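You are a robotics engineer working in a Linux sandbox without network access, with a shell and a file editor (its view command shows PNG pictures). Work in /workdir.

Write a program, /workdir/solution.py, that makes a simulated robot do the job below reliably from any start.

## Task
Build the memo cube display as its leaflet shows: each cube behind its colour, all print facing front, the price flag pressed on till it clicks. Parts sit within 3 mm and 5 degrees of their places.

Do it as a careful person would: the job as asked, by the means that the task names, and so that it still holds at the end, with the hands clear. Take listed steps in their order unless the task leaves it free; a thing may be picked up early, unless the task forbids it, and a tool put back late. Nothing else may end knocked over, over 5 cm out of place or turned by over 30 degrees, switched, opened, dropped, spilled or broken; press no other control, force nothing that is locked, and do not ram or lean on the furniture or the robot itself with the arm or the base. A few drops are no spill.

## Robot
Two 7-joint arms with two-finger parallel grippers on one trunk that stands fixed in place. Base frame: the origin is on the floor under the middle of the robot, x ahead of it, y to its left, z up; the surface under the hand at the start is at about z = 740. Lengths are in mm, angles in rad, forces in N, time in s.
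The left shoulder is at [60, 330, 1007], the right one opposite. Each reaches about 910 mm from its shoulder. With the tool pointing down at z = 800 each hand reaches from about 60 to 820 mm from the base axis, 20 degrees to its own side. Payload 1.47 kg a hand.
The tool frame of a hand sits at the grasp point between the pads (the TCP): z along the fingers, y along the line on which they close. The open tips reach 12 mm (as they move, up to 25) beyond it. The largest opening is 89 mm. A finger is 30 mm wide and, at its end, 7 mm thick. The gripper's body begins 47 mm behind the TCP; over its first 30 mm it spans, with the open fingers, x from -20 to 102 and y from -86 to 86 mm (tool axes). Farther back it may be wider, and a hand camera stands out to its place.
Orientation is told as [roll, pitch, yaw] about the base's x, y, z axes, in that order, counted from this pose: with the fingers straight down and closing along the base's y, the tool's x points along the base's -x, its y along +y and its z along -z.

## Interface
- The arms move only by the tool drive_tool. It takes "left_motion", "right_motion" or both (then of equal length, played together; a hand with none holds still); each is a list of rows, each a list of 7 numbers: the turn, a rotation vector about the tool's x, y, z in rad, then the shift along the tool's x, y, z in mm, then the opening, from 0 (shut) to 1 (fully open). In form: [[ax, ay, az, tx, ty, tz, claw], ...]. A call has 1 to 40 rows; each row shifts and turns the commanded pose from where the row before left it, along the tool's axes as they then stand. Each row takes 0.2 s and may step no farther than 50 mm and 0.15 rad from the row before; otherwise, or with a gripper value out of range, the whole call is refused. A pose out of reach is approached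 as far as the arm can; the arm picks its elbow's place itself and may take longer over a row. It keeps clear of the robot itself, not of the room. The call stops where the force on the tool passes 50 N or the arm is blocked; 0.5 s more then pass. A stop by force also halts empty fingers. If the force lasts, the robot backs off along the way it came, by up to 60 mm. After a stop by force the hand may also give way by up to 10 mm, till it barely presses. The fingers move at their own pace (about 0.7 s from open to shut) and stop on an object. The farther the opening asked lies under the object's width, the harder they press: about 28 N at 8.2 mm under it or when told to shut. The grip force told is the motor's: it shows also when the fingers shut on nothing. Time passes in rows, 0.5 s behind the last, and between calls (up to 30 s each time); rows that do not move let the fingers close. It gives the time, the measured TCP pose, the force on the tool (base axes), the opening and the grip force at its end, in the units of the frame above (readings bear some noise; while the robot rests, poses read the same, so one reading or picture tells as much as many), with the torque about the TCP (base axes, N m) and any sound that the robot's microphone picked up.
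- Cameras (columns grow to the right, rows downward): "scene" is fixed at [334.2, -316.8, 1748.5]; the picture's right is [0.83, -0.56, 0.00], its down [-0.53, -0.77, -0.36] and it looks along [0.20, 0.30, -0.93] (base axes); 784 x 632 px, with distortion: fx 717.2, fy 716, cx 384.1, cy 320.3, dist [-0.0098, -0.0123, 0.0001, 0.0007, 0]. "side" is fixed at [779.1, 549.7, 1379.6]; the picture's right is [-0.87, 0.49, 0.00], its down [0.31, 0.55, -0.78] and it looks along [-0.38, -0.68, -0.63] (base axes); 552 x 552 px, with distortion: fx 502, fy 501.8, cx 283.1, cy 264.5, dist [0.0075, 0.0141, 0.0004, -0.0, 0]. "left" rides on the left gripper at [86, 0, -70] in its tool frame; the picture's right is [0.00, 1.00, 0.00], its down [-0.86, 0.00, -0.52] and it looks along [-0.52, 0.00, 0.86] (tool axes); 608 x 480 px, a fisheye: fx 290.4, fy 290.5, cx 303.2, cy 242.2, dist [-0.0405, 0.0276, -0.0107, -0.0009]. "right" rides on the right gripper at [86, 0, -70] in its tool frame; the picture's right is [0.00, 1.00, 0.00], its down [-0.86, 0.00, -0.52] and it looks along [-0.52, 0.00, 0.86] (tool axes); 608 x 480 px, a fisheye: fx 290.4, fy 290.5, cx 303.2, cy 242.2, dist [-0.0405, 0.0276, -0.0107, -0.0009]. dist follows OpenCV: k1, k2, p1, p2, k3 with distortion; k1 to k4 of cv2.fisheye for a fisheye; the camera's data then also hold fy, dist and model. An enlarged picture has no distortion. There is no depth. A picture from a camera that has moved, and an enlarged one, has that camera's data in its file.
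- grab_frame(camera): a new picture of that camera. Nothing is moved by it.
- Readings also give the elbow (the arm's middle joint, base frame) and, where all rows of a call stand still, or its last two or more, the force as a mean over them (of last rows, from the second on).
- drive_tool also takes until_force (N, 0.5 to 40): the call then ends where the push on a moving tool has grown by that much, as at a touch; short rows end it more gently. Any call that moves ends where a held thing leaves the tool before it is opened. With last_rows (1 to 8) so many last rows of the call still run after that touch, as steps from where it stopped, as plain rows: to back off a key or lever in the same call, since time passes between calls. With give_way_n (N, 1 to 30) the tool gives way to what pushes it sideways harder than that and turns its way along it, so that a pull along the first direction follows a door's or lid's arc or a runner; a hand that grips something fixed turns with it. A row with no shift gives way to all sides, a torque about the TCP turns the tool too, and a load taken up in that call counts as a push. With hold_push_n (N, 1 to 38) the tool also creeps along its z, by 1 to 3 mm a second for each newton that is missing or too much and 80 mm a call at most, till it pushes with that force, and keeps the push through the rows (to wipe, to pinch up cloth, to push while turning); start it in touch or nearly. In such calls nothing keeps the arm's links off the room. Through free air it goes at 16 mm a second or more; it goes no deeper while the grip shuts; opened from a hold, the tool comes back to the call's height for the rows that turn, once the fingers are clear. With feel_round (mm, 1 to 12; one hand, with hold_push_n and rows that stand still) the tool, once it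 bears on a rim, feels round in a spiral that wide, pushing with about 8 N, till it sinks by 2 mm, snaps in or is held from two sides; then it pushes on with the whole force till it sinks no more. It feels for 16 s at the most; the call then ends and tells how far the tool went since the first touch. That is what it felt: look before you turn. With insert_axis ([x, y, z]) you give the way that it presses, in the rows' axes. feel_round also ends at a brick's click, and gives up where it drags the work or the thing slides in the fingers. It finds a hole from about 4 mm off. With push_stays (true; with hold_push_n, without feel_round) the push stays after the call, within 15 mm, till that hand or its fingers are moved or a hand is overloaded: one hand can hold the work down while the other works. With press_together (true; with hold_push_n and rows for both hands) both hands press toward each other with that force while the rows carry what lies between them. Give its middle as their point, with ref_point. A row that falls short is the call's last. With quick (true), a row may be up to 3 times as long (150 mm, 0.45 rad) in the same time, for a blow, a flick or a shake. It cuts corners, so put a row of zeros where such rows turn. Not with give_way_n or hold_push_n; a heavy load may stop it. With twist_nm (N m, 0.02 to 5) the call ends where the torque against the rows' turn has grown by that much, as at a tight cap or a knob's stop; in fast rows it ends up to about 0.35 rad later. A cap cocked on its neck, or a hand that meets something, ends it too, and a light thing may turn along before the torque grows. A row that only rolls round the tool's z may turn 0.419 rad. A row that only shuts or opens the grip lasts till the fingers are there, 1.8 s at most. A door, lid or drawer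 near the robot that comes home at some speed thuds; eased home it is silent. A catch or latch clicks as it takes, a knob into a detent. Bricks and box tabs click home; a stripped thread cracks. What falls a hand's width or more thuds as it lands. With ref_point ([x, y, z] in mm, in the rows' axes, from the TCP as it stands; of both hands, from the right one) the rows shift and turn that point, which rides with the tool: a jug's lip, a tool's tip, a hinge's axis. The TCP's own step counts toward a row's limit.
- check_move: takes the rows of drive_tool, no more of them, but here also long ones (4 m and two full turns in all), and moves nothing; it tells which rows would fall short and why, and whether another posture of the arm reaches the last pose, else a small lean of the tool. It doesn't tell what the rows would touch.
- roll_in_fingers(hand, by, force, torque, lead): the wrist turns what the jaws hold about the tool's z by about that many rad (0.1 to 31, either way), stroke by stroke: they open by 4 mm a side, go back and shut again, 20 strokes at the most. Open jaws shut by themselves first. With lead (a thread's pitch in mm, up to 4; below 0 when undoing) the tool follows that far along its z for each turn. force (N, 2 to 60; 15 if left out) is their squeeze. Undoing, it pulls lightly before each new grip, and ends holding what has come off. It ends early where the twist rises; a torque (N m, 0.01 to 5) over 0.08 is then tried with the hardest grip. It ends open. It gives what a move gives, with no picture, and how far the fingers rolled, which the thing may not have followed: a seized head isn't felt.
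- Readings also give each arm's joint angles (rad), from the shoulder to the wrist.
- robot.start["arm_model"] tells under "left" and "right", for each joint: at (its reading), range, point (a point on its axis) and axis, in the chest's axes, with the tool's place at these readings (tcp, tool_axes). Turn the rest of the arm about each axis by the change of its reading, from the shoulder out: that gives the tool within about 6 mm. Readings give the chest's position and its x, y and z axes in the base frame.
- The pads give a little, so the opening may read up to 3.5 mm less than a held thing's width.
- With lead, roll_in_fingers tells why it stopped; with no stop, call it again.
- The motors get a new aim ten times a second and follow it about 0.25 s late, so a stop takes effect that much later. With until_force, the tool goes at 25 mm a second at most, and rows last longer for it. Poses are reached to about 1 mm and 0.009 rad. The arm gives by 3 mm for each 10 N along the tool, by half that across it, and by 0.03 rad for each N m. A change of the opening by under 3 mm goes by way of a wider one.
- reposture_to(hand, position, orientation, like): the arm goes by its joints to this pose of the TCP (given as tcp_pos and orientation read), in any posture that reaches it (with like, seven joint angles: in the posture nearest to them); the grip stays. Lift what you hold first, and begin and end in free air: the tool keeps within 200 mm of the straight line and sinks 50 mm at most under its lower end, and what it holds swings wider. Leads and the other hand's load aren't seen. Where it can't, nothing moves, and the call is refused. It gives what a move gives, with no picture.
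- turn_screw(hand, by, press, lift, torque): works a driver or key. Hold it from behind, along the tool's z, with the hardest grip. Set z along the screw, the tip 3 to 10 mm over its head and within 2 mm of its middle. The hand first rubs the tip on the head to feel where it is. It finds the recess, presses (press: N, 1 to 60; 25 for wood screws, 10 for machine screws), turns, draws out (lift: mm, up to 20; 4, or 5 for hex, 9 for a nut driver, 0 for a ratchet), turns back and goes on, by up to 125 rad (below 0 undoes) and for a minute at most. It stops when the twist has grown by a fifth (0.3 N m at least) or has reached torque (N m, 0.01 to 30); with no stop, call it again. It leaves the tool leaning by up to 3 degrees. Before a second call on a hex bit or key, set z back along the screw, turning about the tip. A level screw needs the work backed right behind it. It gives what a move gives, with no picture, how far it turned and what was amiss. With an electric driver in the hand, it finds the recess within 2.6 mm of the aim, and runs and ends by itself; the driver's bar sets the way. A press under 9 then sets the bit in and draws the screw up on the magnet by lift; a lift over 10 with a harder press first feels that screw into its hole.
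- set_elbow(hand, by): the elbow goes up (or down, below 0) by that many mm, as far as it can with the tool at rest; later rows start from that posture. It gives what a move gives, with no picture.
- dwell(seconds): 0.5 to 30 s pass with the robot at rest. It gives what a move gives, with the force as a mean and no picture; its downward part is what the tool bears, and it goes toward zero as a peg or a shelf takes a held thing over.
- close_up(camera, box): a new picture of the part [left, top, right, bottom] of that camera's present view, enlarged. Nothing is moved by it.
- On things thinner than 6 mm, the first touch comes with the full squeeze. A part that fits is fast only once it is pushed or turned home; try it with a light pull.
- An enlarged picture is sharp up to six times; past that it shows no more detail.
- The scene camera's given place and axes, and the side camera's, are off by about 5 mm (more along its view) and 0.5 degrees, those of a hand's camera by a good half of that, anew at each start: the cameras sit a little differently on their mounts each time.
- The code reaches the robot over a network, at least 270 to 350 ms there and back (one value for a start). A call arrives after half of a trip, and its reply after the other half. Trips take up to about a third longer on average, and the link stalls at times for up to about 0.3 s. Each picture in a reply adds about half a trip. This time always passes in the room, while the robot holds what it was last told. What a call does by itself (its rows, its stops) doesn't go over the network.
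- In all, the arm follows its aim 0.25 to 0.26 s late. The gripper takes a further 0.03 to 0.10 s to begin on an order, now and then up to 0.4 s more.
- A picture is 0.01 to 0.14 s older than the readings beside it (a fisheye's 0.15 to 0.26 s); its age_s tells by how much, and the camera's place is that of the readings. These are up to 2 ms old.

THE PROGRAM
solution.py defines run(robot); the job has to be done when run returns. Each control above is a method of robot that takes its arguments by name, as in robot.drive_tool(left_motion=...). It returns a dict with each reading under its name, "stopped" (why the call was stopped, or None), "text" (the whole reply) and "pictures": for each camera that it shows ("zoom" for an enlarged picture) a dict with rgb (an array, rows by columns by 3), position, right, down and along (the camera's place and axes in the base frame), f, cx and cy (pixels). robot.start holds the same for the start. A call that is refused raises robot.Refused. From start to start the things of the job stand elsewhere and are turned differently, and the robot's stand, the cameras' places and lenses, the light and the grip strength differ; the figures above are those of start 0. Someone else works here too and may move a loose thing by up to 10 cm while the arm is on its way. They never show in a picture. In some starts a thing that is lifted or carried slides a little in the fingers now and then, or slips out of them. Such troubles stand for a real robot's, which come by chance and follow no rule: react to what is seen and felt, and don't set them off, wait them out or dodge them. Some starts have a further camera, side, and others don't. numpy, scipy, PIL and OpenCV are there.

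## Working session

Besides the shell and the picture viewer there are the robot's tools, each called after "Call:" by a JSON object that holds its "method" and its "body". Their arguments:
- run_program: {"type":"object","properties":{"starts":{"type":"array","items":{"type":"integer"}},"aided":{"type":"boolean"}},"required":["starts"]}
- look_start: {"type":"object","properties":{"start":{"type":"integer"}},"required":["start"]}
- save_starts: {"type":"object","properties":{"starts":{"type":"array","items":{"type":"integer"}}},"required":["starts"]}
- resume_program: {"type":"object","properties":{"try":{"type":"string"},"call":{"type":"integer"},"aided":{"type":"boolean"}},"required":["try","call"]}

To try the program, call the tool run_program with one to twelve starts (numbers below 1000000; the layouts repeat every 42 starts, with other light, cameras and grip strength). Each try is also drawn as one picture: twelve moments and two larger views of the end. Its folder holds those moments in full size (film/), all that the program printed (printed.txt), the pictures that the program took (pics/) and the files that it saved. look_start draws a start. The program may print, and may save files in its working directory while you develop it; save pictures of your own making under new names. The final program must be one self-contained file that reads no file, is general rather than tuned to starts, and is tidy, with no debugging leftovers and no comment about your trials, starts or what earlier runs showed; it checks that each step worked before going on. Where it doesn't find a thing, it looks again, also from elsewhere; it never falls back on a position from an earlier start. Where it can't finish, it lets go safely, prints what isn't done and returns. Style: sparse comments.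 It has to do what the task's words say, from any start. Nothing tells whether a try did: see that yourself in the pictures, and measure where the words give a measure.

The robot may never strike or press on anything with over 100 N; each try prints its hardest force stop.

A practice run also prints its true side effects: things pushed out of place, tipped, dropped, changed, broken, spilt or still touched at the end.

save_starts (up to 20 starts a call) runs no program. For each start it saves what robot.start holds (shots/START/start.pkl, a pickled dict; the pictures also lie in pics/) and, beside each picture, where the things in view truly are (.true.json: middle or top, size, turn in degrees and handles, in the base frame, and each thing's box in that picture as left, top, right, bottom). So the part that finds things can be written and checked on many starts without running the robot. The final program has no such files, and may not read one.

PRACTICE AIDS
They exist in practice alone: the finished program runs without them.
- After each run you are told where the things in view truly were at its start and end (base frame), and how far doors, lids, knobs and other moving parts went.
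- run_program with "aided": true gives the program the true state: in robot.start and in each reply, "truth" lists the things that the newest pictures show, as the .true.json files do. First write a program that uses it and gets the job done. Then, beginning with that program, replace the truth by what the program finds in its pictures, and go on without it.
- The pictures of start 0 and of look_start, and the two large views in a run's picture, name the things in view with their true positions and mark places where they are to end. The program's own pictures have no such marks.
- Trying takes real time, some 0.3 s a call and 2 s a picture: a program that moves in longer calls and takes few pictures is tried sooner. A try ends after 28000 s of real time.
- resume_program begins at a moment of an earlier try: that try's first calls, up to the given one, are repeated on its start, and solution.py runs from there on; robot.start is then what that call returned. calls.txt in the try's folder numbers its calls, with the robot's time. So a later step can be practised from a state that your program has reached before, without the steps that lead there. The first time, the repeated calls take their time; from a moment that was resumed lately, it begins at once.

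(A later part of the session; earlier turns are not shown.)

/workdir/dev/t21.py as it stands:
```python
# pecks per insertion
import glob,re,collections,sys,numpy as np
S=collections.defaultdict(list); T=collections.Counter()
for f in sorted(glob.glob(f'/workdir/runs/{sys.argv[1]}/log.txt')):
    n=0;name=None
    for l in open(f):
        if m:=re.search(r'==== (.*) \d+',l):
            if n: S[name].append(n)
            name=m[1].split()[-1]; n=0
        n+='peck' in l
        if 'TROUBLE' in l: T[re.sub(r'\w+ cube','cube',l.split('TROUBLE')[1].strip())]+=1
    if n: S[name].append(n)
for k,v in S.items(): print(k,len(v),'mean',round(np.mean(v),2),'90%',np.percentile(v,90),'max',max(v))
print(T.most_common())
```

Call:
{"method": "run_program", "body": {"starts": [151,152,153,154,155,156,157,158,159,160,161,162], "aided": true}}

```text
start 151: the program ran to its end; ended at 941 s after 514 calls; force stops 0; side effects: none; picture: runs/028_start151/film.png
truly, at the start (base frame, mm): display base middle [456.0, 1.0, 757.0], turned 132.0 degrees; divider middle [710.0, 39.0, 762.0], turned -119.0 degrees; divider middle [691.0, 4.0, 762.0], turned -119.0 degrees; divider middle [672.0, -32.0, 762.0], turned -119.0 degrees; front fence middle [729.0, -263.0, 758.0], turned -164.0 degrees; header board middle [742.0, -307.0, 808.0], turned -164.0 degrees; memo cube middle [743.0, 303.0, 765.0], turned -124.0 degrees; memo cube middle [710.0, 142.0, 765.0], turned -71.0 degrees; memo cube middle [657.0, 302.0, 765.0], turned -108.0 degrees; memo cube middle [526.0, 179.0, 765.0], turned 56.0 degrees; price flag middle [709.0, -148.0, 772.0], turned -92.0 degrees; marker cap middle [555.0, 490.0, 756.0], turned -90.0 degrees; marker block middle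 [590.0, 650.0, 757.0], turned -90.0 degrees; marker cap middle [555.0, 430.0, 756.0], turned -90.0 degrees; nib holder middle [625.0, 490.0, 766.0], turned -90.0 degrees; marker cap middle [555.0, 370.0, 756.0], turned -90.0 degrees
truly, at the end (base frame, mm): display base middle [451.0, -3.0, 757.0], turned 132.0 degrees; divider middle [497.0, -36.0, 764.0], turned 132.0 degrees; divider middle [422.0, 46.0, 764.0], turned 132.0 degrees; divider middle [459.0, 5.0, 764.0], turned 132.0 degrees; front fence middle [479.0, 23.0, 763.0], turned 132.0 degrees; header board middle [419.0, -31.0, 813.0], turned 132.0 degrees; memo cube middle [515.0, -58.0, 776.0], turned 132.0 degrees; memo cube middle [476.0, -16.0, 776.0], turned 132.0 degrees; memo cube middle [439.0, 25.0, 776.0], turned 132.0 degrees; memo cube middle [401.0, 66.0, 776.0], turned 132.0 degrees; price flag middle [375.0, 17.0, 898.0], turned 133.0 degrees; marker cap middle [555.0, 490.0, 756.0], turned -90.0 degrees; marker cap middle [555.0, 430.0, 756.0], turned -90.0 degrees; marker cap middle [555.0, 370.0, 756.0], turned -90.0 degrees
the divider did not go in
the blue cube slipped out of the fingers
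calls 514 cpu 40 {'drive_tool': (325, 457), 'set_elbow': (23, 25), 'grab_frame': (46, 77), 'close_up': (118, 180), 'reposture_to': (2, 4)}

start 152: the program ran to its end; ended at 716 s after 393 calls; force stops 0; side effects: none; picture: runs/028_start152/film.png
truly, at the start (base frame, mm): display base middle [508.0, -50.0, 757.0], turned 176.0 degrees; divider middle [694.0, 3.0, 762.0], turned -77.0 degrees; divider middle [702.0, -36.0, 762.0], turned -77.0 degrees; divider middle [711.0, -75.0, 762.0], turned -77.0 degrees; front fence middle [663.0, -387.0, 758.0], turned -155.0 degrees; header board middle [682.0, -428.0, 808.0], turned -155.0 degrees; memo cube middle [692.0, 212.0, 765.0], turned -111.0 degrees; memo cube middle [644.0, 78.0, 765.0], turned -72.0 degrees; memo cube middle [498.0, 166.0, 765.0], turned -104.0 degrees; memo cube middle [488.0, 70.0, 765.0], turned -106.0 degrees; price flag middle [540.0, -251.0, 772.0], turned 133.0 degrees; marker cap middle [555.0, 270.0, 756.0], turned -90.0 degrees; marker cap middle [555.0, 330.0, 756.0], turned -90.0 degrees; nib holder middle [625.0, 270.0, 766.0], turned -90.0 degrees
truly, at the end (base frame, mm): display base middle [508.0, -50.0, 757.0], turned 176.0 degrees; divider middle [565.0, -43.0, 764.0], turned 176.0 degrees; divider middle [509.0, -38.0, 764.0], turned 176.0 degrees; divider middle [454.0, -35.0, 764.0], turned 176.0 degrees; front fence middle [511.0, -12.0, 763.0], turned 176.0 degrees; header board middle [505.0, -93.0, 813.0], turned 176.0 degrees; memo cube middle [591.0, -47.0, 776.0], turned 176.0 degrees; memo cube middle [537.0, -42.0, 776.0], turned 176.0 degrees; memo cube middle [481.0, -39.0, 776.0], turned 176.0 degrees; memo cube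 middle [427.0, -35.0, 776.0], turned 176.0 degrees; price flag middle [440.0, -89.0, 898.0], turned 176.0 degrees; marker cap middle [555.0, 390.0, 756.0], turned -90.0 degrees; marker block middle [590.0, 550.0, 757.0], turned -90.0 degrees
calls 393 cpu 34 {'drive_tool': (239, 350), 'set_elbow': (15, 16), 'grab_frame': (32, 65), 'close_up': (106, 175), 'reposture_to': (1, 3)}

start 153: the program ran to its end; ended at 764 s after 426 calls; force stops 0; side effects: none; picture: runs/028_start153/film.png
truly, at the start (base frame, mm): display base middle [443.0, -13.0, 757.0], turned 165.0 degrees; divider middle [644.0, -43.0, 762.0], turned -85.0 degrees; divider middle [647.0, -83.0, 762.0], turned -85.0 degrees; divider middle [650.0, -123.0, 762.0], turned -85.0 degrees; front fence middle [542.0, -339.0, 758.0], turned -158.0 degrees; header board middle [560.0, -381.0, 808.0], turned -158.0 degrees; memo cube middle [678.0, 258.0, 765.0], turned -32.0 degrees; memo cube middle [623.0, 123.0, 765.0], turned -31.0 degrees; memo cube middle [381.0, 178.0, 765.0], turned -125.0 degrees; memo cube middle [482.0, 146.0, 765.0], turned -103.0 degrees; price flag middle [443.0, -149.0, 772.0], turned -67.0 degrees; board holder middle [551.0, -361.0, 749.0], turned -158.0 degrees; divider holder middle [647.0, -83.0, 748.0], turned -85.0 degrees; marker cap middle [505.0, 320.0, 756.0], turned -90.0 degrees; nib holder middle [575.0, 320.0, 766.0], turned -90.0 degrees; marker cap middle [505.0, 380.0, 756.0], turned -90.0 degrees
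truly, at the end (base frame, mm): display base middle [443.0, -13.0, 757.0], turned 165.0 degrees; divider middle [446.0, -2.0, 764.0], turned 165.0 degrees; divider middle [500.0, -16.0, 764.0], turned 165.0 degrees; divider middle [392.0, 13.0, 764.0], turned 165.0 degrees; front fence middle [453.0, 24.0, 763.0], turned 165.0 degrees; header board middle [432.0, -53.0, 813.0], turned 165.0 degrees; memo cube middle [527.0, -25.0, 776.0], turned 165.0 degrees; memo cube middle [473.0, -11.0, 776.0], turned 164.0 degrees; memo cube middle [419.0, 4.0, 776.0], turned 164.0 degrees; memo cube middle [365.0, 18.0, 776.0], turned 165.0 degrees; price flag middle [369.0, -37.0, 899.0], turned 165.0 degrees; marker cap middle [505.0, 440.0, 756.0], turned -90.0 degrees; marker cap middle [505.0, 380.0, 756.0], turned -90.0 degrees; marker block middle [540.0, 600.0, 757.0], turned -90.0 degrees; nib holder middle [575.0, 440.0, 766.0], turned -90.0 degrees; marker cap middle [505.0, 320.0, 756.0], turned -90.0 degrees
calls 426 cpu 34 {'drive_tool': (266, 383), 'set_elbow': (18, 21), 'grab_frame': (32, 58), 'close_up': (109, 183), 'reposture_to': (1, 3)}

start 154: the program ran to its end; ended at 784 s after 411 calls; force stops 0; side effects: none; picture: runs/028_start154/film.png
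truly, at the start (base frame, mm): display base middle [478.0, -38.0, 757.0], turned 102.0 degrees; divider middle [677.0, 9.0, 762.0], turned -101.0 degrees; divider middle [669.0, -30.0, 762.0], turned -101.0 degrees; divider middle [661.0, -69.0, 762.0], turned -101.0 degrees; front fence middle [681.0, -205.0, 758.0], turned 141.0 degrees; header board middle [653.0, -241.0, 808.0], turned 141.0 degrees; memo cube middle [712.0, 197.0, 765.0], turned 28.0 degrees; memo cube middle [670.0, 97.0, 765.0], turned -72.0 degrees; memo cube middle [604.0, 238.0, 765.0], turned -57.0 degrees; memo cube middle [439.0, 150.0, 765.0], turned -72.0 degrees; price flag middle [524.0, -207.0, 772.0], turned -75.0 degrees; board holder middle [666.0, -224.0, 749.0], turned 141.0 degrees; marker cap middle [505.0, 320.0, 756.0], turned -90.0 degrees; nib holder middle [575.0, 320.0, 766.0], turned -90.0 degrees; marker cap middle [505.0, 380.0, 756.0], turned -90.0 degrees; divider holder middle [668.0, -30.0, 748.0], turned -101.0 degrees
truly, at the end (base frame, mm): display base middle [478.0, -38.0, 757.0], turned 102.0 degrees; divider middle [490.0, -36.0, 764.0], turned 102.0 degrees; divider middle [478.0, 18.0, 764.0], turned 102.0 degrees; divider middle [501.0, -91.0, 764.0], turned 102.0 degrees; front fence middle [515.0, -31.0, 763.0], turned 102.0 degrees; header board middle [437.0, -47.0, 813.0], turned 102.0 degrees; memo cube middle [505.0, -118.0, 776.0], turned 102.0 degrees; memo cube middle [494.0, -65.0, 776.0], turned 102.0 degrees; memo cube middle [483.0, -10.0, 776.0], turned 102.0 degrees; memo cube middle [471.0, 44.0, 776.0], turned 102.0 degrees; price flag middle [424.0, 16.0, 898.0], turned 102.0 degrees; marker cap middle [505.0, 440.0, 756.0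], turned -90.0 degrees; marker cap middle [505.0, 380.0, 756.0], turned -90.0 degrees; marker block middle [540.0, 600.0, 757.0], turned -90.0 degrees; nib holder middle [575.0, 440.0, 766.0], turned -90.0 degrees; marker cap middle [505.0, 320.0, 756.0], turned -90.0 degrees
calls 411 cpu 33 {'drive_tool': (255, 388), 'set_elbow': (18, 22), 'grab_frame': (32, 59), 'close_up': (106, 172)}

start 155: the program ran to its end; ended at 754 s after 406 calls; force stops 0; side effects: none; picture: runs/028_start155/film.png
truly, at the start (base frame, mm): display base middle [608.0, 5.0, 757.0], turned -89.0 degrees; divider middle [746.0, -39.0, 762.0], turned -103.0 degrees; divider middle [737.0, -78.0, 762.0], turned -103.0 degrees; divider middle [728.0, -117.0, 762.0], turned -103.0 degrees; front fence middle [616.0, -285.0, 758.0], turned -168.0 degrees; header board middle [626.0, -330.0, 808.0], turned -168.0 degrees; memo cube middle [734.0, 231.0, 765.0], turned -99.0 degrees; memo cube middle [720.0, 151.0, 765.0], turned -100.0 degrees; memo cube middle [630.0, 295.0, 765.0], turned -16.0 degrees; memo cube middle [478.0, 131.0, 765.0], turned -68.0 degrees; price flag middle [497.0, -144.0, 772.0], turned -69.0 degrees; board holder middle [621.0, -309.0, 749.0], turned -168.0 degrees; marker cap middle [555.0, 370.0, 756.0], turned -90.0 degrees; nib holder middle [625.0, 370.0, 766.0], turned -90.0 degrees; marker cap middle [555.0, 430.0, 756.0], turned -90.0 degrees; divider holder middle [737.0, -78.0, 748.0], turned -103.0 degrees
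truly, at the end (base frame, mm): display base middle [608.0, 5.0, 757.0], turned -89.0 degrees; divider middle [595.0, 61.0, 764.0], turned -89.0 degrees; divider middle [597.0, 5.0, 764.0], turned -89.0 degrees; divider middle [598.0, -50.0, 764.0], turned -89.0 degrees; front fence middle [570.0, 5.0, 763.0], turned -89.0 degrees; header board middle [651.0, 7.0, 813.0], turned -89.0 degrees; memo cube middle [597.0, 88.0, 776.0], turned -89.0 degrees; memo cube middle [598.0, 34.0, 776.0], turned -89.0 degrees; memo cube middle [599.0, -22.0, 776.0], turned -89.0 degrees; memo cube middle [600.0, -79.0, 776.0], turned -88.0 degrees; price flag middle [652.0, -58.0, 898.0], turned -89.0 degrees; marker cap middle [555.0, 490.0, 756.0], turned -90.0 degrees; marker cap middle [555.0, 430.0, 756.0], turned -90.0 degrees; marker cap middle [555.0, 370.0, 756.0], turned -90.0 degrees
calls 406 cpu 31 {'drive_tool': (251, 353), 'set_elbow': (16, 16), 'grab_frame': (32, 69), 'close_up': (106, 178), 'reposture_to': (1, 4)}

start 156: the program ran to its end; ended at 862 s after 458 calls; force stops 0; side effects: none; picture: runs/028_start156/film.png
truly, at the start (base frame, mm): display base middle [528.0, -72.0, 757.0], turned -168.0 degrees; divider middle [711.0, -36.0, 762.0], turned -82.0 degrees; divider middle [716.0, -76.0, 762.0], turned -82.0 degrees; divider middle [722.0, -116.0, 762.0], turned -82.0 degrees; front fence middle [564.0, -301.0, 758.0], turned 158.0 degrees; header board middle [547.0, -343.0, 808.0], turned 158.0 degrees; memo cube middle [726.0, 215.0, 765.0], turned 72.0 degrees; memo cube middle [675.0, 58.0, 765.0], turned -95.0 degrees; memo cube middle [448.0, 152.0, 765.0], turned -54.0 degrees; memo cube middle [608.0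, 139.0, 765.0], turned -91.0 degrees; price flag middle [641.0, -226.0, 772.0], turned -2.0 degrees; board holder middle [555.0, -323.0, 749.0], turned 158.0 degrees; marker cap middle [555.0, 320.0, 756.0], turned -90.0 degrees
truly, at the end (base frame, mm): display base middle [528.0, -72.0, 757.0], turned -168.0 degrees; divider middle [526.0, -61.0, 764.0], turned -168.0 degrees; divider middle [580.0, -48.0, 764.0], turned -168.0 degrees; divider middle [471.0, -72.0, 764.0], turned -168.0 degrees; front fence middle [520.0, -35.0, 763.0], turned -168.0 degrees; header board middle [537.0, -113.0, 813.0], turned -168.0 degrees; memo cube middle [608.0, -45.0, 776.0], turned -168.0 degrees; memo cube middle [554.0, -56.0, 776.0], turned -167.0 degrees; memo cube middle [500.0, -68.0, 776.0], turned -168.0 degrees; memo cube middle [444.0, -80.0, 776.0], turned -168.0 degrees; price flag middle [473.0, -127.0, 898.0], turned -168.0 degrees; marker cap middle [555.0, 440.0, 756.0], turned -90.0 degrees; marker cap middle [555.0, 380.0, 756.0], turned -90.0 degrees; marker block middle [590.0, 600.0, 757.0], turned -90.0 degrees
the divider slipped out of the fingers
the green cube slipped out of the fingers
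calls 458 cpu 42 {'drive_tool': (283, 424), 'set_elbow': (19, 18), 'grab_frame': (40, 79), 'close_up': (116, 194)}

start 157: the program ran to its end; ended at 836 s after 378 calls; force stops 0; side effects: none; picture: runs/028_start157/film.png
truly, at the start (base frame, mm): display base middle [439.0, -34.0, 757.0], turned 11.0 degrees; divider middle [648.0, 23.0, 762.0], turned -72.0 degrees; divider middle [660.0, -15.0, 762.0], turned -72.0 degrees; divider middle [673.0, -53.0, 762.0], turned -72.0 degrees; front fence middle [783.0, -252.0, 758.0], turned 171.0 degrees; header board middle [776.0, -297.0, 808.0], turned 171.0 degrees; memo cube middle [712.0, 239.0, 765.0], turned -65.0 degrees; memo cube middle [695.0, 110.0, 765.0], turned -71.0 degrees; memo cube middle [472.0, 130.0, 765.0], turned -106.0 degrees; memo cube middle [564.0, 117.0, 765.0], turned 8.0 degrees; price flag middle [615.0, -256.0, 772.0], turned 140.0 degrees; marker cap middle [555.0, 320.0, 756.0], turned -90.0 degrees; marker cap middle [555.0, 380.0, 756.0], turned -90.0 degrees
truly, at the end (base frame, mm): display base middle [439.0, -34.0, 757.0], turned 11.0 degrees; divider middle [442.0, -46.0, 764.0], turned 11.0 degrees; divider middle [387.0, -56.0, 764.0], turned 11.0 degrees; divider middle [496.0, -34.0, 764.0], turned 11.0 degrees; front fence middle [784.0, -251.0, 758.0], turned 170.0 degrees; header board middle [777.0, -294.0, 808.0], turned 170.0 degrees; memo cube middle [712.0, 239.0, 765.0], turned -65.0 degrees; memo cube middle [695.0, 110.0, 765.0], turned -71.0 degrees; memo cube middle [472.0, 130.0, 765.0], turned -106.0 degrees; memo cube middle [564.0, 117.0, 765.0], turned 8.0 degrees; price flag middle [615.0, -256.0, 772.0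], turned 140.0 degrees; marker cap middle [555.0, 440.0, 756.0], turned -90.0 degrees; marker cap middle [555.0, 380.0, 756.0], turned -90.0 degrees; marker block middle [590.0, 600.0, 757.0], turned -90.0 degrees
the fence is not in the fingers
the fence is not seen in the hand
the fence is not seen in the hand
the fence is not seen in the hand
the fence is not seen in the hand
the fence is put back
the fence is not in the fingers
the fence has moved
the fence is not in the fingers
the fence is not in the fingers
the fence is not in the fingers
Not finished: the fence is not in place. Not fitted: yellow cube, blue cube, green cube, pink cube, header, flag, fence.
calls 378 cpu 59 {'drive_tool': (217, 372), 'set_elbow': (20, 19), 'grab_frame': (42, 88), 'close_up': (99, 170)}

start 158: the program ran to its end; ended at 1038 s after 546 calls; force stops 0; side effects: none; picture: runs/028_start158/film.png
truly, at the start (base frame, mm): display base middle [410.0, -41.0, 757.0], turned -165.0 degrees; divider middle [640.0, 68.0, 762.0], turned -116.0 degrees; divider middle [623.0, 31.0, 762.0], turned -116.0 degrees; divider middle [606.0, -5.0, 762.0], turned -116.0 degrees; front fence middle [576.0, -323.0, 758.0], turned -180.0 degrees; header board middle [576.0, -369.0, 808.0], turned -180.0 degrees; memo cube middle [611.0, 260.0, 765.0], turned -98.0 degrees; memo cube middle [696.0, 167.0, 765.0], turned -19.0 degrees; memo cube middle [381.0, 117.0, 765.0], turned -49.0 degrees; memo cube middle [542.0, 170.0, 765.0], turned -30.0 degrees; price flag middle [575.0, -181.0, 772.0], turned -69.0 degrees; marker cap middle [505.0, 320.0, 756.0], turned -90.0 degrees; divider holder middle [622.0, 32.0, 748.0], turned -116.0 degrees; nib holder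 middle [575.0, 320.0, 766.0], turned -90.0 degrees; ink cartridge middle [665.0, 335.0, 803.0], turned -90.0 degrees; marker cap middle [505.0, 380.0, 756.0], turned -90.0 degrees
truly, at the end (base frame, mm): display base middle [410.0, -41.0, 757.0], turned -165.0 degrees; divider middle [461.0, -15.0, 764.0], turned -165.0 degrees; divider middle [354.0, -44.0, 764.0], turned -165.0 degrees; divider middle [407.0, -30.0, 764.0], turned -165.0 degrees; front fence middle [400.0, -4.0, 763.0], turned -165.0 degrees; header board middle [421.0, -82.0, 813.0], turned -165.0 degrees; memo cube middle [489.0, -9.0, 776.0], turned -165.0 degrees; memo cube middle [434.0, -25.0, 776.0], turned -165.0 degrees; memo cube middle [381.0, -38.0, 776.0], turned -164.0 degrees; memo cube middle [327.0, -54.0, 776.0], turned -165.0 degrees; price flag middle [358.0, -99.0, 898.0], turned -164.0 degrees; marker cap middle [505.0, 440.0, 756.0], turned -90.0 degrees; marker cap middle [505.0, 380.0, 756.0], turned -90.0 degrees; marker block middle [540.0, 600.0, 757.0], turned -90.0 degrees; nib holder middle [575.0, 440.0, 766.0], turned -90.0 degrees; marker cap middle [505.0, 320.0, 756.0], turned -90.0 degrees
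the right hand met something
the right hand met something
the pink cube did not go in
the flag slipped out of the fingers
calls 546 cpu 57 {'drive_tool': (345, 544), 'grab_frame': (52, 90), 'close_up': (131, 204), 'set_elbow': (18, 19)}

start 159: the program ran to its end; ended at 801 s after 408 calls; force stops 0; side effects: none; picture: runs/028_start159/film.png
truly, at the start (base frame, mm): display base middle [439.0, -104.0, 757.0], turned 11.0 degrees; divider middle [670.0, -17.0, 762.0], turned -75.0 degrees; divider middle [680.0, -56.0, 762.0], turned -75.0 degrees; divider middle [690.0, -95.0, 762.0], turned -75.0 degrees; front fence middle [705.0, -296.0, 758.0], turned -155.0 degrees; header board middle [725.0, -337.0, 808.0], turned -155.0 degrees; memo cube middle [662.0, 253.0, 765.0], turned -78.0 degrees; memo cube middle [542.0, 57.0, 765.0], turned -96.0 degrees; memo cube middle [618.0, 154.0, 765.0], turned -99.0 degrees; memo cube middle [426.0, 43.0, 765.0], turned -89.0 degrees; price flag middle [633.0, -167.0, 772.0], turned -57.0 degrees; marker cap middle [505.0, 320.0, 756.0], turned -90.0 degrees; nib holder middle [575.0, 320.0, 766.0], turned -90.0 degrees; ink cartridge middle [665.0, 335.0, 803.0], turned -90.0 degrees; marker cap middle [505.0, 380.0, 756.0], turned -90.0 degrees; nib holder middle [575.0, 380.0, 766.0], turned -90.0 degrees
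truly, at the end (base frame, mm): display base middle [439.0, -104.0, 757.0], turned 11.0 degrees; divider middle [441.0, -115.0, 764.0], turned 11.0 degrees; divider middle [496.0, -105.0, 764.0], turned 11.0 degrees; divider middle [387.0, -126.0, 764.0], turned 11.0 degrees; front fence middle [447.0, -141.0, 763.0], turned 11.0 degrees; header board middle [432.0, -62.0, 813.0], turned 11.0 degrees; memo cube middle [360.0, -130.0, 776.0], turned 11.0 degrees; memo cube middle [414.0, -120.0, 776.0], turned 11.0 degrees; memo cube middle [468.0, -109.0, 776.0], turned 11.0 degrees; memo cube middle [523.0, -98.0, 776.0], turned 11.0 degrees; price flag middle [496.0, -50.0, 898.0], turned 11.0 degrees; marker cap middle [505.0, 440.0, 756.0], turned -90.0 degrees; marker cap middle [505.0, 380.0, 756.0], turned -90.0 degrees; marker block middle [540.0, 600.0, 757.0], turned -90.0 degrees; nib holder middle [575.0, 440.0, 766.0], turned -90.0 degrees; marker cap middle [505.0, 320.0, 756.0], turned -90.0 degrees
calls 408 cpu 34 {'drive_tool': (254, 410), 'set_elbow': (15, 15), 'grab_frame': (32, 62), 'close_up': (106, 182), 'reposture_to': (1, 3)}

start 160: the program ran to its end; ended at 846 s after 469 calls; force stops 0; side effects: none; picture: runs/028_start160/film.png
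truly, at the start (base frame, mm): display base middle [510.0, -24.0, 757.0], turned 174.0 degrees; divider middle [724.0, -75.0, 762.0], turned -110.0 degrees; divider middle [710.0, -113.0, 762.0], turned -110.0 degrees; divider middle [697.0, -151.0, 762.0], turned -110.0 degrees; front fence middle [550.0, -339.0, 758.0], turned -172.0 degrees; header board middle [557.0, -384.0, 808.0], turned -172.0 degrees; memo cube middle [753.0, 235.0, 765.0], turned -89.0 degrees; memo cube middle [737.0, 59.0, 765.0], turned -5.0 degrees; memo cube middle [599.0, 256.0, 765.0], turned -48.0 degrees; memo cube middle [455.0, 112.0, 765.0], turned -67.0 degrees; price flag middle [606.0, -160.0, 772.0], turned 92.0 degrees; marker cap middle [555.0, 320.0, 756.0], turned -90.0 degrees; nib holder middle [625.0, 320.0, 766.0], turned -90.0 degrees; marker cap middle [555.0, 380.0, 756.0], turned -90.0 degrees; nib holder middle [625.0, 380.0, 766.0], turned -90.0 degrees; ink cartridge middle [715.0, 335.0, 803.0], turned -90.0 degrees
truly, at the end (base frame, mm): display base middle [509.0, -25.0, 757.0], turned 175.0 degrees; divider middle [566.0, -18.0, 764.0], turned 175.0 degrees; divider middle [510.0, -13.0, 764.0], turned 175.0 degrees; divider middle [455.0, -8.0, 764.0], turned 175.0 degrees; front fence middle [513.0, 13.0, 763.0], turned 175.0 degrees; header board middle [506.0, -66.0, 813.0], turned 175.0 degrees; memo cube middle [594.0, -23.0, 776.0], turned 175.0 degrees; memo cube middle [538.0, -18.0, 776.0], turned 175.0 degrees; memo cube middle [483.0, -12.0, 776.0], turned 175.0 degrees; memo cube middle [428.0, -8.0, 776.0], turned 175.0 degrees; price flag middle [441.0, -60.0, 898.0], turned 175.0 degrees; marker cap middle [555.0, 440.0, 756.0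], turned -90.0 degrees; marker cap middle [555.0, 380.0, 756.0], turned -90.0 degrees; marker block middle [590.0, 600.0, 757.0], turned -90.0 degrees; board holder middle [554.0, -362.0, 749.0], turned -172.0 degrees
the fence rests on a wall
the fence rests on a wall
the base is not where it was
calls 469 cpu 38 {'drive_tool': (298, 428), 'set_elbow': (17, 17), 'grab_frame': (33, 63), 'close_up': (120, 193), 'reposture_to': (1, 3)}

start 161: the program ran to its end; ended at 818 s after 428 calls; force stops 0; side effects: none; picture: runs/028_start161/film.png
truly, at the start (base frame, mm): display base middle [487.0, -20.0, 757.0], turned -5.0 degrees; divider middle [637.0, -124.0, 762.0], turned -94.0 degrees; divider middle [635.0, -164.0, 762.0], turned -94.0 degrees; divider middle [632.0, -204.0, 762.0], turned -94.0 degrees; front fence middle [558.0, -312.0, 758.0], turned 159.0 degrees; header board middle [542.0, -354.0, 808.0], turned 159.0 degrees; memo cube middle [644.0, 234.0, 765.0], turned -71.0 degrees; memo cube middle [667.0, 128.0, 765.0], turned -37.0 degrees; memo cube middle [425.0, 130.0, 765.0], turned -75.0 degrees; memo cube middle [529.0, 121.0, 765.0], turned -59.0 degrees; price flag middle [418.0, -169.0, 772.0], turned -95.0 degrees; board holder middle [549.0, -334.0, 749.0], turned 159.0 degrees; divider holder middle [634.0, -164.0, 748.0], turned -94.0 degrees; marker cap middle [505.0, 320.0, 756.0], turned -90.0 degrees; nib holder middle [575.0, 320.0, 766.0], turned -90.0 degrees; marker cap middle [505.0, 380.0, 756.0], turned -90.0 degrees
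truly, at the end (base frame, mm): display base middle [487.0, -20.0, 757.0], turned -5.0 degrees; divider middle [485.0, -31.0, 764.0], turned -5.0 degrees; divider middle [540.0, -37.0, 764.0], turned -5.0 degrees; divider middle [430.0, -26.0, 764.0], turned -5.0 degrees; front fence middle [483.0, -58.0, 763.0], turned -5.0 degrees; header board middle [490.0, 21.0, 813.0], turned -5.0 degrees; memo cube middle [403.0, -23.0, 776.0], turned -5.0 degrees; memo cube middle [457.0, -28.0, 776.0], turned -5.0 degrees; memo cube middle [513.0, -33.0, 776.0], turned -5.0 degrees; memo cube middle [568.0, -38.0, 776.0], turned -6.0 degrees; price flag middle [555.0, 14.0, 898.0], turned -6.0 degrees; marker cap middle [505.0, 440.0, 756.0], turned -90.0 degrees; marker cap middle [505.0, 380.0, 756.0], turned -90.0 degrees; marker block middle [540.0, 600.0, 757.0], turned -90.0 degrees; nib holder middle [575.0, 440.0, 766.0], turned -90.0 degrees; marker cap middle [505.0, 320.0, 756.0], turned -90.0 degrees
the pink cube has moved
calls 428 cpu 34 {'drive_tool': (261, 408), 'set_elbow': (20, 19), 'grab_frame': (36, 74), 'close_up': (111, 183)}

start 162: the program ran to its end; ended at 749 s after 407 calls; force stops 0; side effects: none; picture: runs/028_start162/film.png
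truly, at the start (base frame, mm): display base middle [453.0, 44.0, 757.0], turned -51.0 degrees; divider middle [733.0, 87.0, 762.0], turned -114.0 degrees; divider middle [716.0, 50.0, 762.0], turned -114.0 degrees; divider middle [700.0, 14.0, 762.0], turned -114.0 degrees; front fence middle [595.0, -230.0, 758.0], turned -164.0 degrees; header board middle [607.0, -274.0, 808.0], turned -164.0 degrees; memo cube middle [736.0, 300.0, 765.0], turned -126.0 degrees; memo cube middle [640.0, 174.0, 765.0], turned -141.0 degrees; memo cube middle [464.0, 237.0, 765.0], turned -51.0 degrees; memo cube middle [633.0, 267.0, 765.0], turned -84.0 degrees; price flag middle [642.0, -83.0, 772.0], turned -133.0 degrees; board holder middle [601.0, -253.0, 749.0], turned -164.0 degrees; marker cap middle [555.0, 420.0, 756.0], turned -90.0 degrees; nib holder middle [625.0, 420.0, 766.0], turned -90.0 degrees; marker cap middle [555.0, 480.0, 756.0], turned -90.0 degrees; divider holder middle [716.0, 50.0, 748.0], turned -114.0 degrees
truly, at the end (base frame, mm): display base middle [453.0, 44.0, 757.0], turned -51.0 degrees; divider middle [479.0, -6.0, 764.0], turned -51.0 degrees; divider middle [409.0, 80.0, 764.0], turned -51.0 degrees; divider middle [444.0, 37.0, 764.0], turned -51.0 degrees; front fence middle [423.0, 20.0, 763.0], turned -51.0 degrees; header board middle [486.0, 71.0, 813.0], turned -51.0 degrees; memo cube middle [393.0, 103.0, 776.0], turned -51.0 degrees; memo cube middle [429.0, 59.0, 776.0], turned -51.0 degrees; memo cube middle [463.0, 15.0, 776.0], turned -51.0 degrees; memo cube middle [498.0, -27.0, 776.0], turned -51.0 degrees; price flag middle [527.0, 21.0, 898.0], turned -51.0 degrees; marker cap middle [555.0, 540.0, 756.0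], turned -90.0 degrees; marker cap middle [555.0, 480.0, 756.0], turned -90.0 degrees; marker cap middle [555.0, 420.0, 756.0], turned -90.0 degrees
the base is not where it was
calls 407 cpu 36 {'drive_tool': (251, 379), 'grab_frame': (33, 67), 'close_up': (108, 179), 'set_elbow': (14, 14), 'reposture_to': (1, 2)}
```

```bash
cd /workdir && python3 dev/t21.py '028_*'; grep -n "==== fence" runs/028_start157/log.txt | head; dev/lg 028_start157 260 | sed -n '/==== fence/,$p' | head -90
```

```text
divider 36 mean 3.47 90% 3.0 max 18
fence 11 mean 2.91 90% 5.0 max 9
cube 44 mean 3.39 90% 3.0 max 16
header 11 mean 3.18 90% 3.0 max 5
flag 11 mean 1.45 90% 3.0 max 4
[('the fence is not in the fingers', 5), ('the fence is not seen in the hand', 4), ('the cube slipped out of the fingers', 2), ('the right hand met something', 2), ('the fence rests on a wall', 2), ('the base is not where it was', 2), ('the divider did not go in', 1), ('the divider slipped out of the fingers', 1), ('the fence is put back', 1), ('the fence has moved', 1), ('the cube did not go in', 1), ('the flag slipped out of the fingers', 1), ('the cube has moved', 1)]
134:[158] ==== fence 276
153:[180] ==== fence 315
225:[251] ==== fence 499
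246:[276] ==== fence 563
266:[296] ==== fence 624
287:[321] ==== fence 693
309:[347] ==== fence 759
[158] ==== fence 276
[166] facing fence [0.44 0.2 ]
[166] inspect fence 0.72 err [-28.6, 4.9, 0.5] -0 tilt 0
[166] patches (0, 1, 2, 3) [[0.49, 0.53, 0.33, 0.35], [0.53, 0.51, 0.34, 0.33], [0.52, 0.51, 0.34, 0.33], [0.77, 0.91, 0.77, 0.14]]
[167] options [((4.2), 'r', [101.0, 0.0, 38.0], (3.0)), ((5.5), 'r', [104.0, 0.0, 37.0], (3.0)), ((5.6), 'r', [106.0, 0.0, 38.0], (3.0))]
[169] check 0.68 [ 0.09 -0.48 -0.  ] [-0.   0.   0.1]
[175] check 0.71 [-0.47 -0.08  0.01] [-0.05  0.    0.06]
[176] grip 0.0 22.8 [ 0.   0.1 -0.1] [-0.47 -1.3   0.85] [0.03 0.03 0.01]
[177] TROUBLE the fence is not in the fingers
[180] ==== fence 315
[188] facing fence [0.43 0.2 ]
[188] inspect fence 0.8 err [-18.7, 3.7, 0.3] -0 tilt 0
[188] patches (0, 1, 2, 3) [[0.09, 0.89, 0.49, 0.71], [0.72, 0.13, 0.31, 0.67], [0.26, 0.58, 0.17, 0.63], [0.73, 0.89, 0.74, 0.14]]
[189] options [((8.4), 'r', [101.0, -0.0, 38.0], (3.0)), ((9.1), 'r', [104.0, -0.0, 37.0], (3.0)), ((9.5), 'r', [106.0, -0.0, 38.0], (3.0))]
[191] check 0.56 [ 0.84 -0.79 -0.06] [-0.04  0.    0.03]
[198] check 0.62 [-0.1   0.56  0.  ] [0.   0.03 0.02]
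[199] grip 3.5 25.1 [ 1.4 -1.5  1. ] [-0.87  0.83 -0.95] [ 0.4  -0.1  -0.12]
[200] carry 886
[201] post 1.2 [ 372.  223. 1045.] -1.31 30
[204] base right 0.94 0.99 [ 0.02 -0.39  0.28] [-0.01 -0.04 -0.01]
[205] base left 0.96 0.93 [-1.02  0.5  -0.14] [0.03 0.04 0.28]
[206] in hand 0.35 [0.23 0.2  0.53] [-0.03  0.12 -0.22] err [19.8, 4.0, 0.8] 0 tilt 0
[211] spot base 0.98 err [-0.3, -0.4, 2.1] -0 tilt 0
[211] TROUBLE the fence is not seen in the hand
[211] carry 880
[212] post 1.2 [ 373.  224. 1046.] -1.31 30
[215] base right 0.93 0.96 [0.62 0.13 0.16] [0.01 0.04 0.02]
[216] base left 0.96 0.93 [-1.12  0.38 -0.14] [0.05 0.08 0.32]
[217] in hand 0.32 [1.05 0.65 0.41] [-0.01 -0.16  0.05] err [20.4, 4.4, 1.7] -0 tilt 1
[222] spot base 0.98 err [-0.3, -0.4, 2.1] -0 tilt 0
[222] TROUBLE the fence is not seen in the hand
[222] carry 880
[223] post 1.2 [ 364.  218. 1042.] -1.31 29
[226] base right 0.93 1.0 [0.52 0.21 0.26] [0.01 0.04 0.01]
[227] base left 0.95 0.92 [-1.    0.61 -0.32] [0.06 0.09 0.33]
[228] in hand 0.34 [3.29 0.51 0.4 ] [ 0.01 -0.43  0.28] err [22.5, 4.7, 1.3] 0 tilt 0
[233] spot base 0.98 err [-0.3, -0.4, 2.1] -0 tilt 0
[233] TROUBLE the fence is not seen in the hand
[233] carry 880
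[234] post 1.2 [ 366.  221. 1045.] -1.31 29
[237] base right 0.94 0.99 [ 0.45 -0.01  0.26] [0.01 0.04 0.01]
[238] base left 0.96 0.93 [-0.83  0.64 -0.16] [0.04 0.07 0.31]
[239] in hand 0.36 [-0.77 -0.04  0.37] [-0.06 -0.31 -0.02] err [19.1, 3.4, 1.7] -0 tilt 1
[244] spot base 0.98 err [-0.3, -0.4, 2.1] -0 tilt 0
[244] TROUBLE the fence is not seen in the hand
[244] TROUBLE the fence is put back
[246] carry 886
[251] ==== fence 499
[257] hunt fence err [-22.8, 2.1, 3.8] 0 tilt 0 167.0
[263] flips [(0.78), (0.78), (0.71), (0.72)]
[263] facing fence [0.34 0.2 ]
[263] hunted 0.78 err [-24.1, 1.1, 0.5] 0 tilt 0 11.0
[264] options [((10.6), 'r', [111.0, 0.0, 38.0], (3.0)), ((11.3), 'r', [114.0, 0.0, 37.0], (3.0)), ((11.3), 'r', [116.0, 0.0, 37.0], (3.0))]
[266] check 0.75 [-0.09 -3.1   0.63] [-0.    0.01  0.1 ]
[271] check 0.68 [ 0.19 -0.6   0.21] [ 0.02 -0.02  0.07]
[272] grip 0.2 22.7 [-0.5 -0.2  0.3] [-0.63  0.51  0.97] [-0.14  0.06 -0.05]
[273] TROUBLE the fence is not in the fingers
[276] ==== fence 563
[283] hunt fence err [-3.6, -1.0, 4.9] -179 tilt 0 167.0
[289] flips [(0.79), (0.76), (0.7), (0.73)]
[289] facing fence [0.2  0.28]
[289] hunted 0.79 err [-0.7, -1.4, 3.1] 1 tilt 0 10.0
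[290] options [((181.4), 'r', [28.0, 0.0, 39.0], (3.0)), ((183.4), 'r', [28.0, 0.0, 39.0], (3.0)), ((193.9), 'r', [121.0, -0.0, 35.0], (3.0))]
[290] options [((181.4), 'r', [28.0, 0.0, 39.0], (3.0)), ((183.3), 'r', [28.0, 0.0, 39.0], (3.0)), ((192.9), 'r', [121.0, -0.0, 35.0], (3.0))]
[290] way out (inf, None)
[293] check 0.4 [-0.16 -0.59  0.1 ] [-0.03  0.08  0.44]
[293] TROUBLE the fence has moved
[296] ==== fence 624
[302] hunt fence err [-39.9, 5.8, 7.0] -180 tilt 0 166.0
[308] flips [(0.58), (0.57), (0.53), (0.54)]
[308] facing fence [0.2  0.38]
[308] hunted 0.58 err [-35.6, 3.3, 1.0] 1 tilt 0 11.0
[309] options [((10.0), 'r', [101.0, -0.0, 38.0], (3.0)), ((10.1), 'r', [106.0, -0.0, 38.0], (3.0)), ((10.6), 'r', [104.0, -0.0, 37.0], (3.0))]
[311] check 0.57 [ 1.16 -2.77  0.55] [-0.02 -0.07 -0.34]
[316] check 0.73 [ 1.14  0.15 -0.12] [-0.05 -0.    0.02]
[317] grip 0.0 22.5 [-0.3  0.2 -0.2] [-0.86  0.26 -0.46] [0.15 0.   0.06]
[318] TROUBLE the fence is not in the fingers
[321] ==== fence 693
[328] hunt fence err [-30.6, 3.8, 5.3] 0 tilt 0 165.0
[334] flips [(0.73), (0.73), (0.68), (0.67)]
[334] facing fence [0.36 0.2 ]
[334] hunted 0.73 err [-30.5, 2.4, 0.8] 0 tilt 0 11.0
[335] options [((34.3), 'r', [109.0, 0.0, 36.0], (3.0)), ((37.4), 'l', [109.0, 0.0, 36.0], (3.0)), ((38.8), 'r', [109.0, -0.0, 36.0], (3.0))]
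[337] check 0.75 [ 0.35 -3.04  0.59] [-0.   -0.    0.04]
[342] check 0.6 [ 1.31 -0.38  0.07] [-0.   -0.04 -0.27]
[343] grip 0.0 22.6 [ 0.5  0.3 -1.1] [-0.26  0.1   0.15] [ 0.42 -0.02 -0.18]
[344] TROUBLE the fence is not in the fingers
[347] ==== fence 759
[354] hunt fence err [-40.4, 5.5, 5.2] 1 tilt 0 166.0
[360] flips [(0.55), (0.52), (0.46), (0.47)]
```

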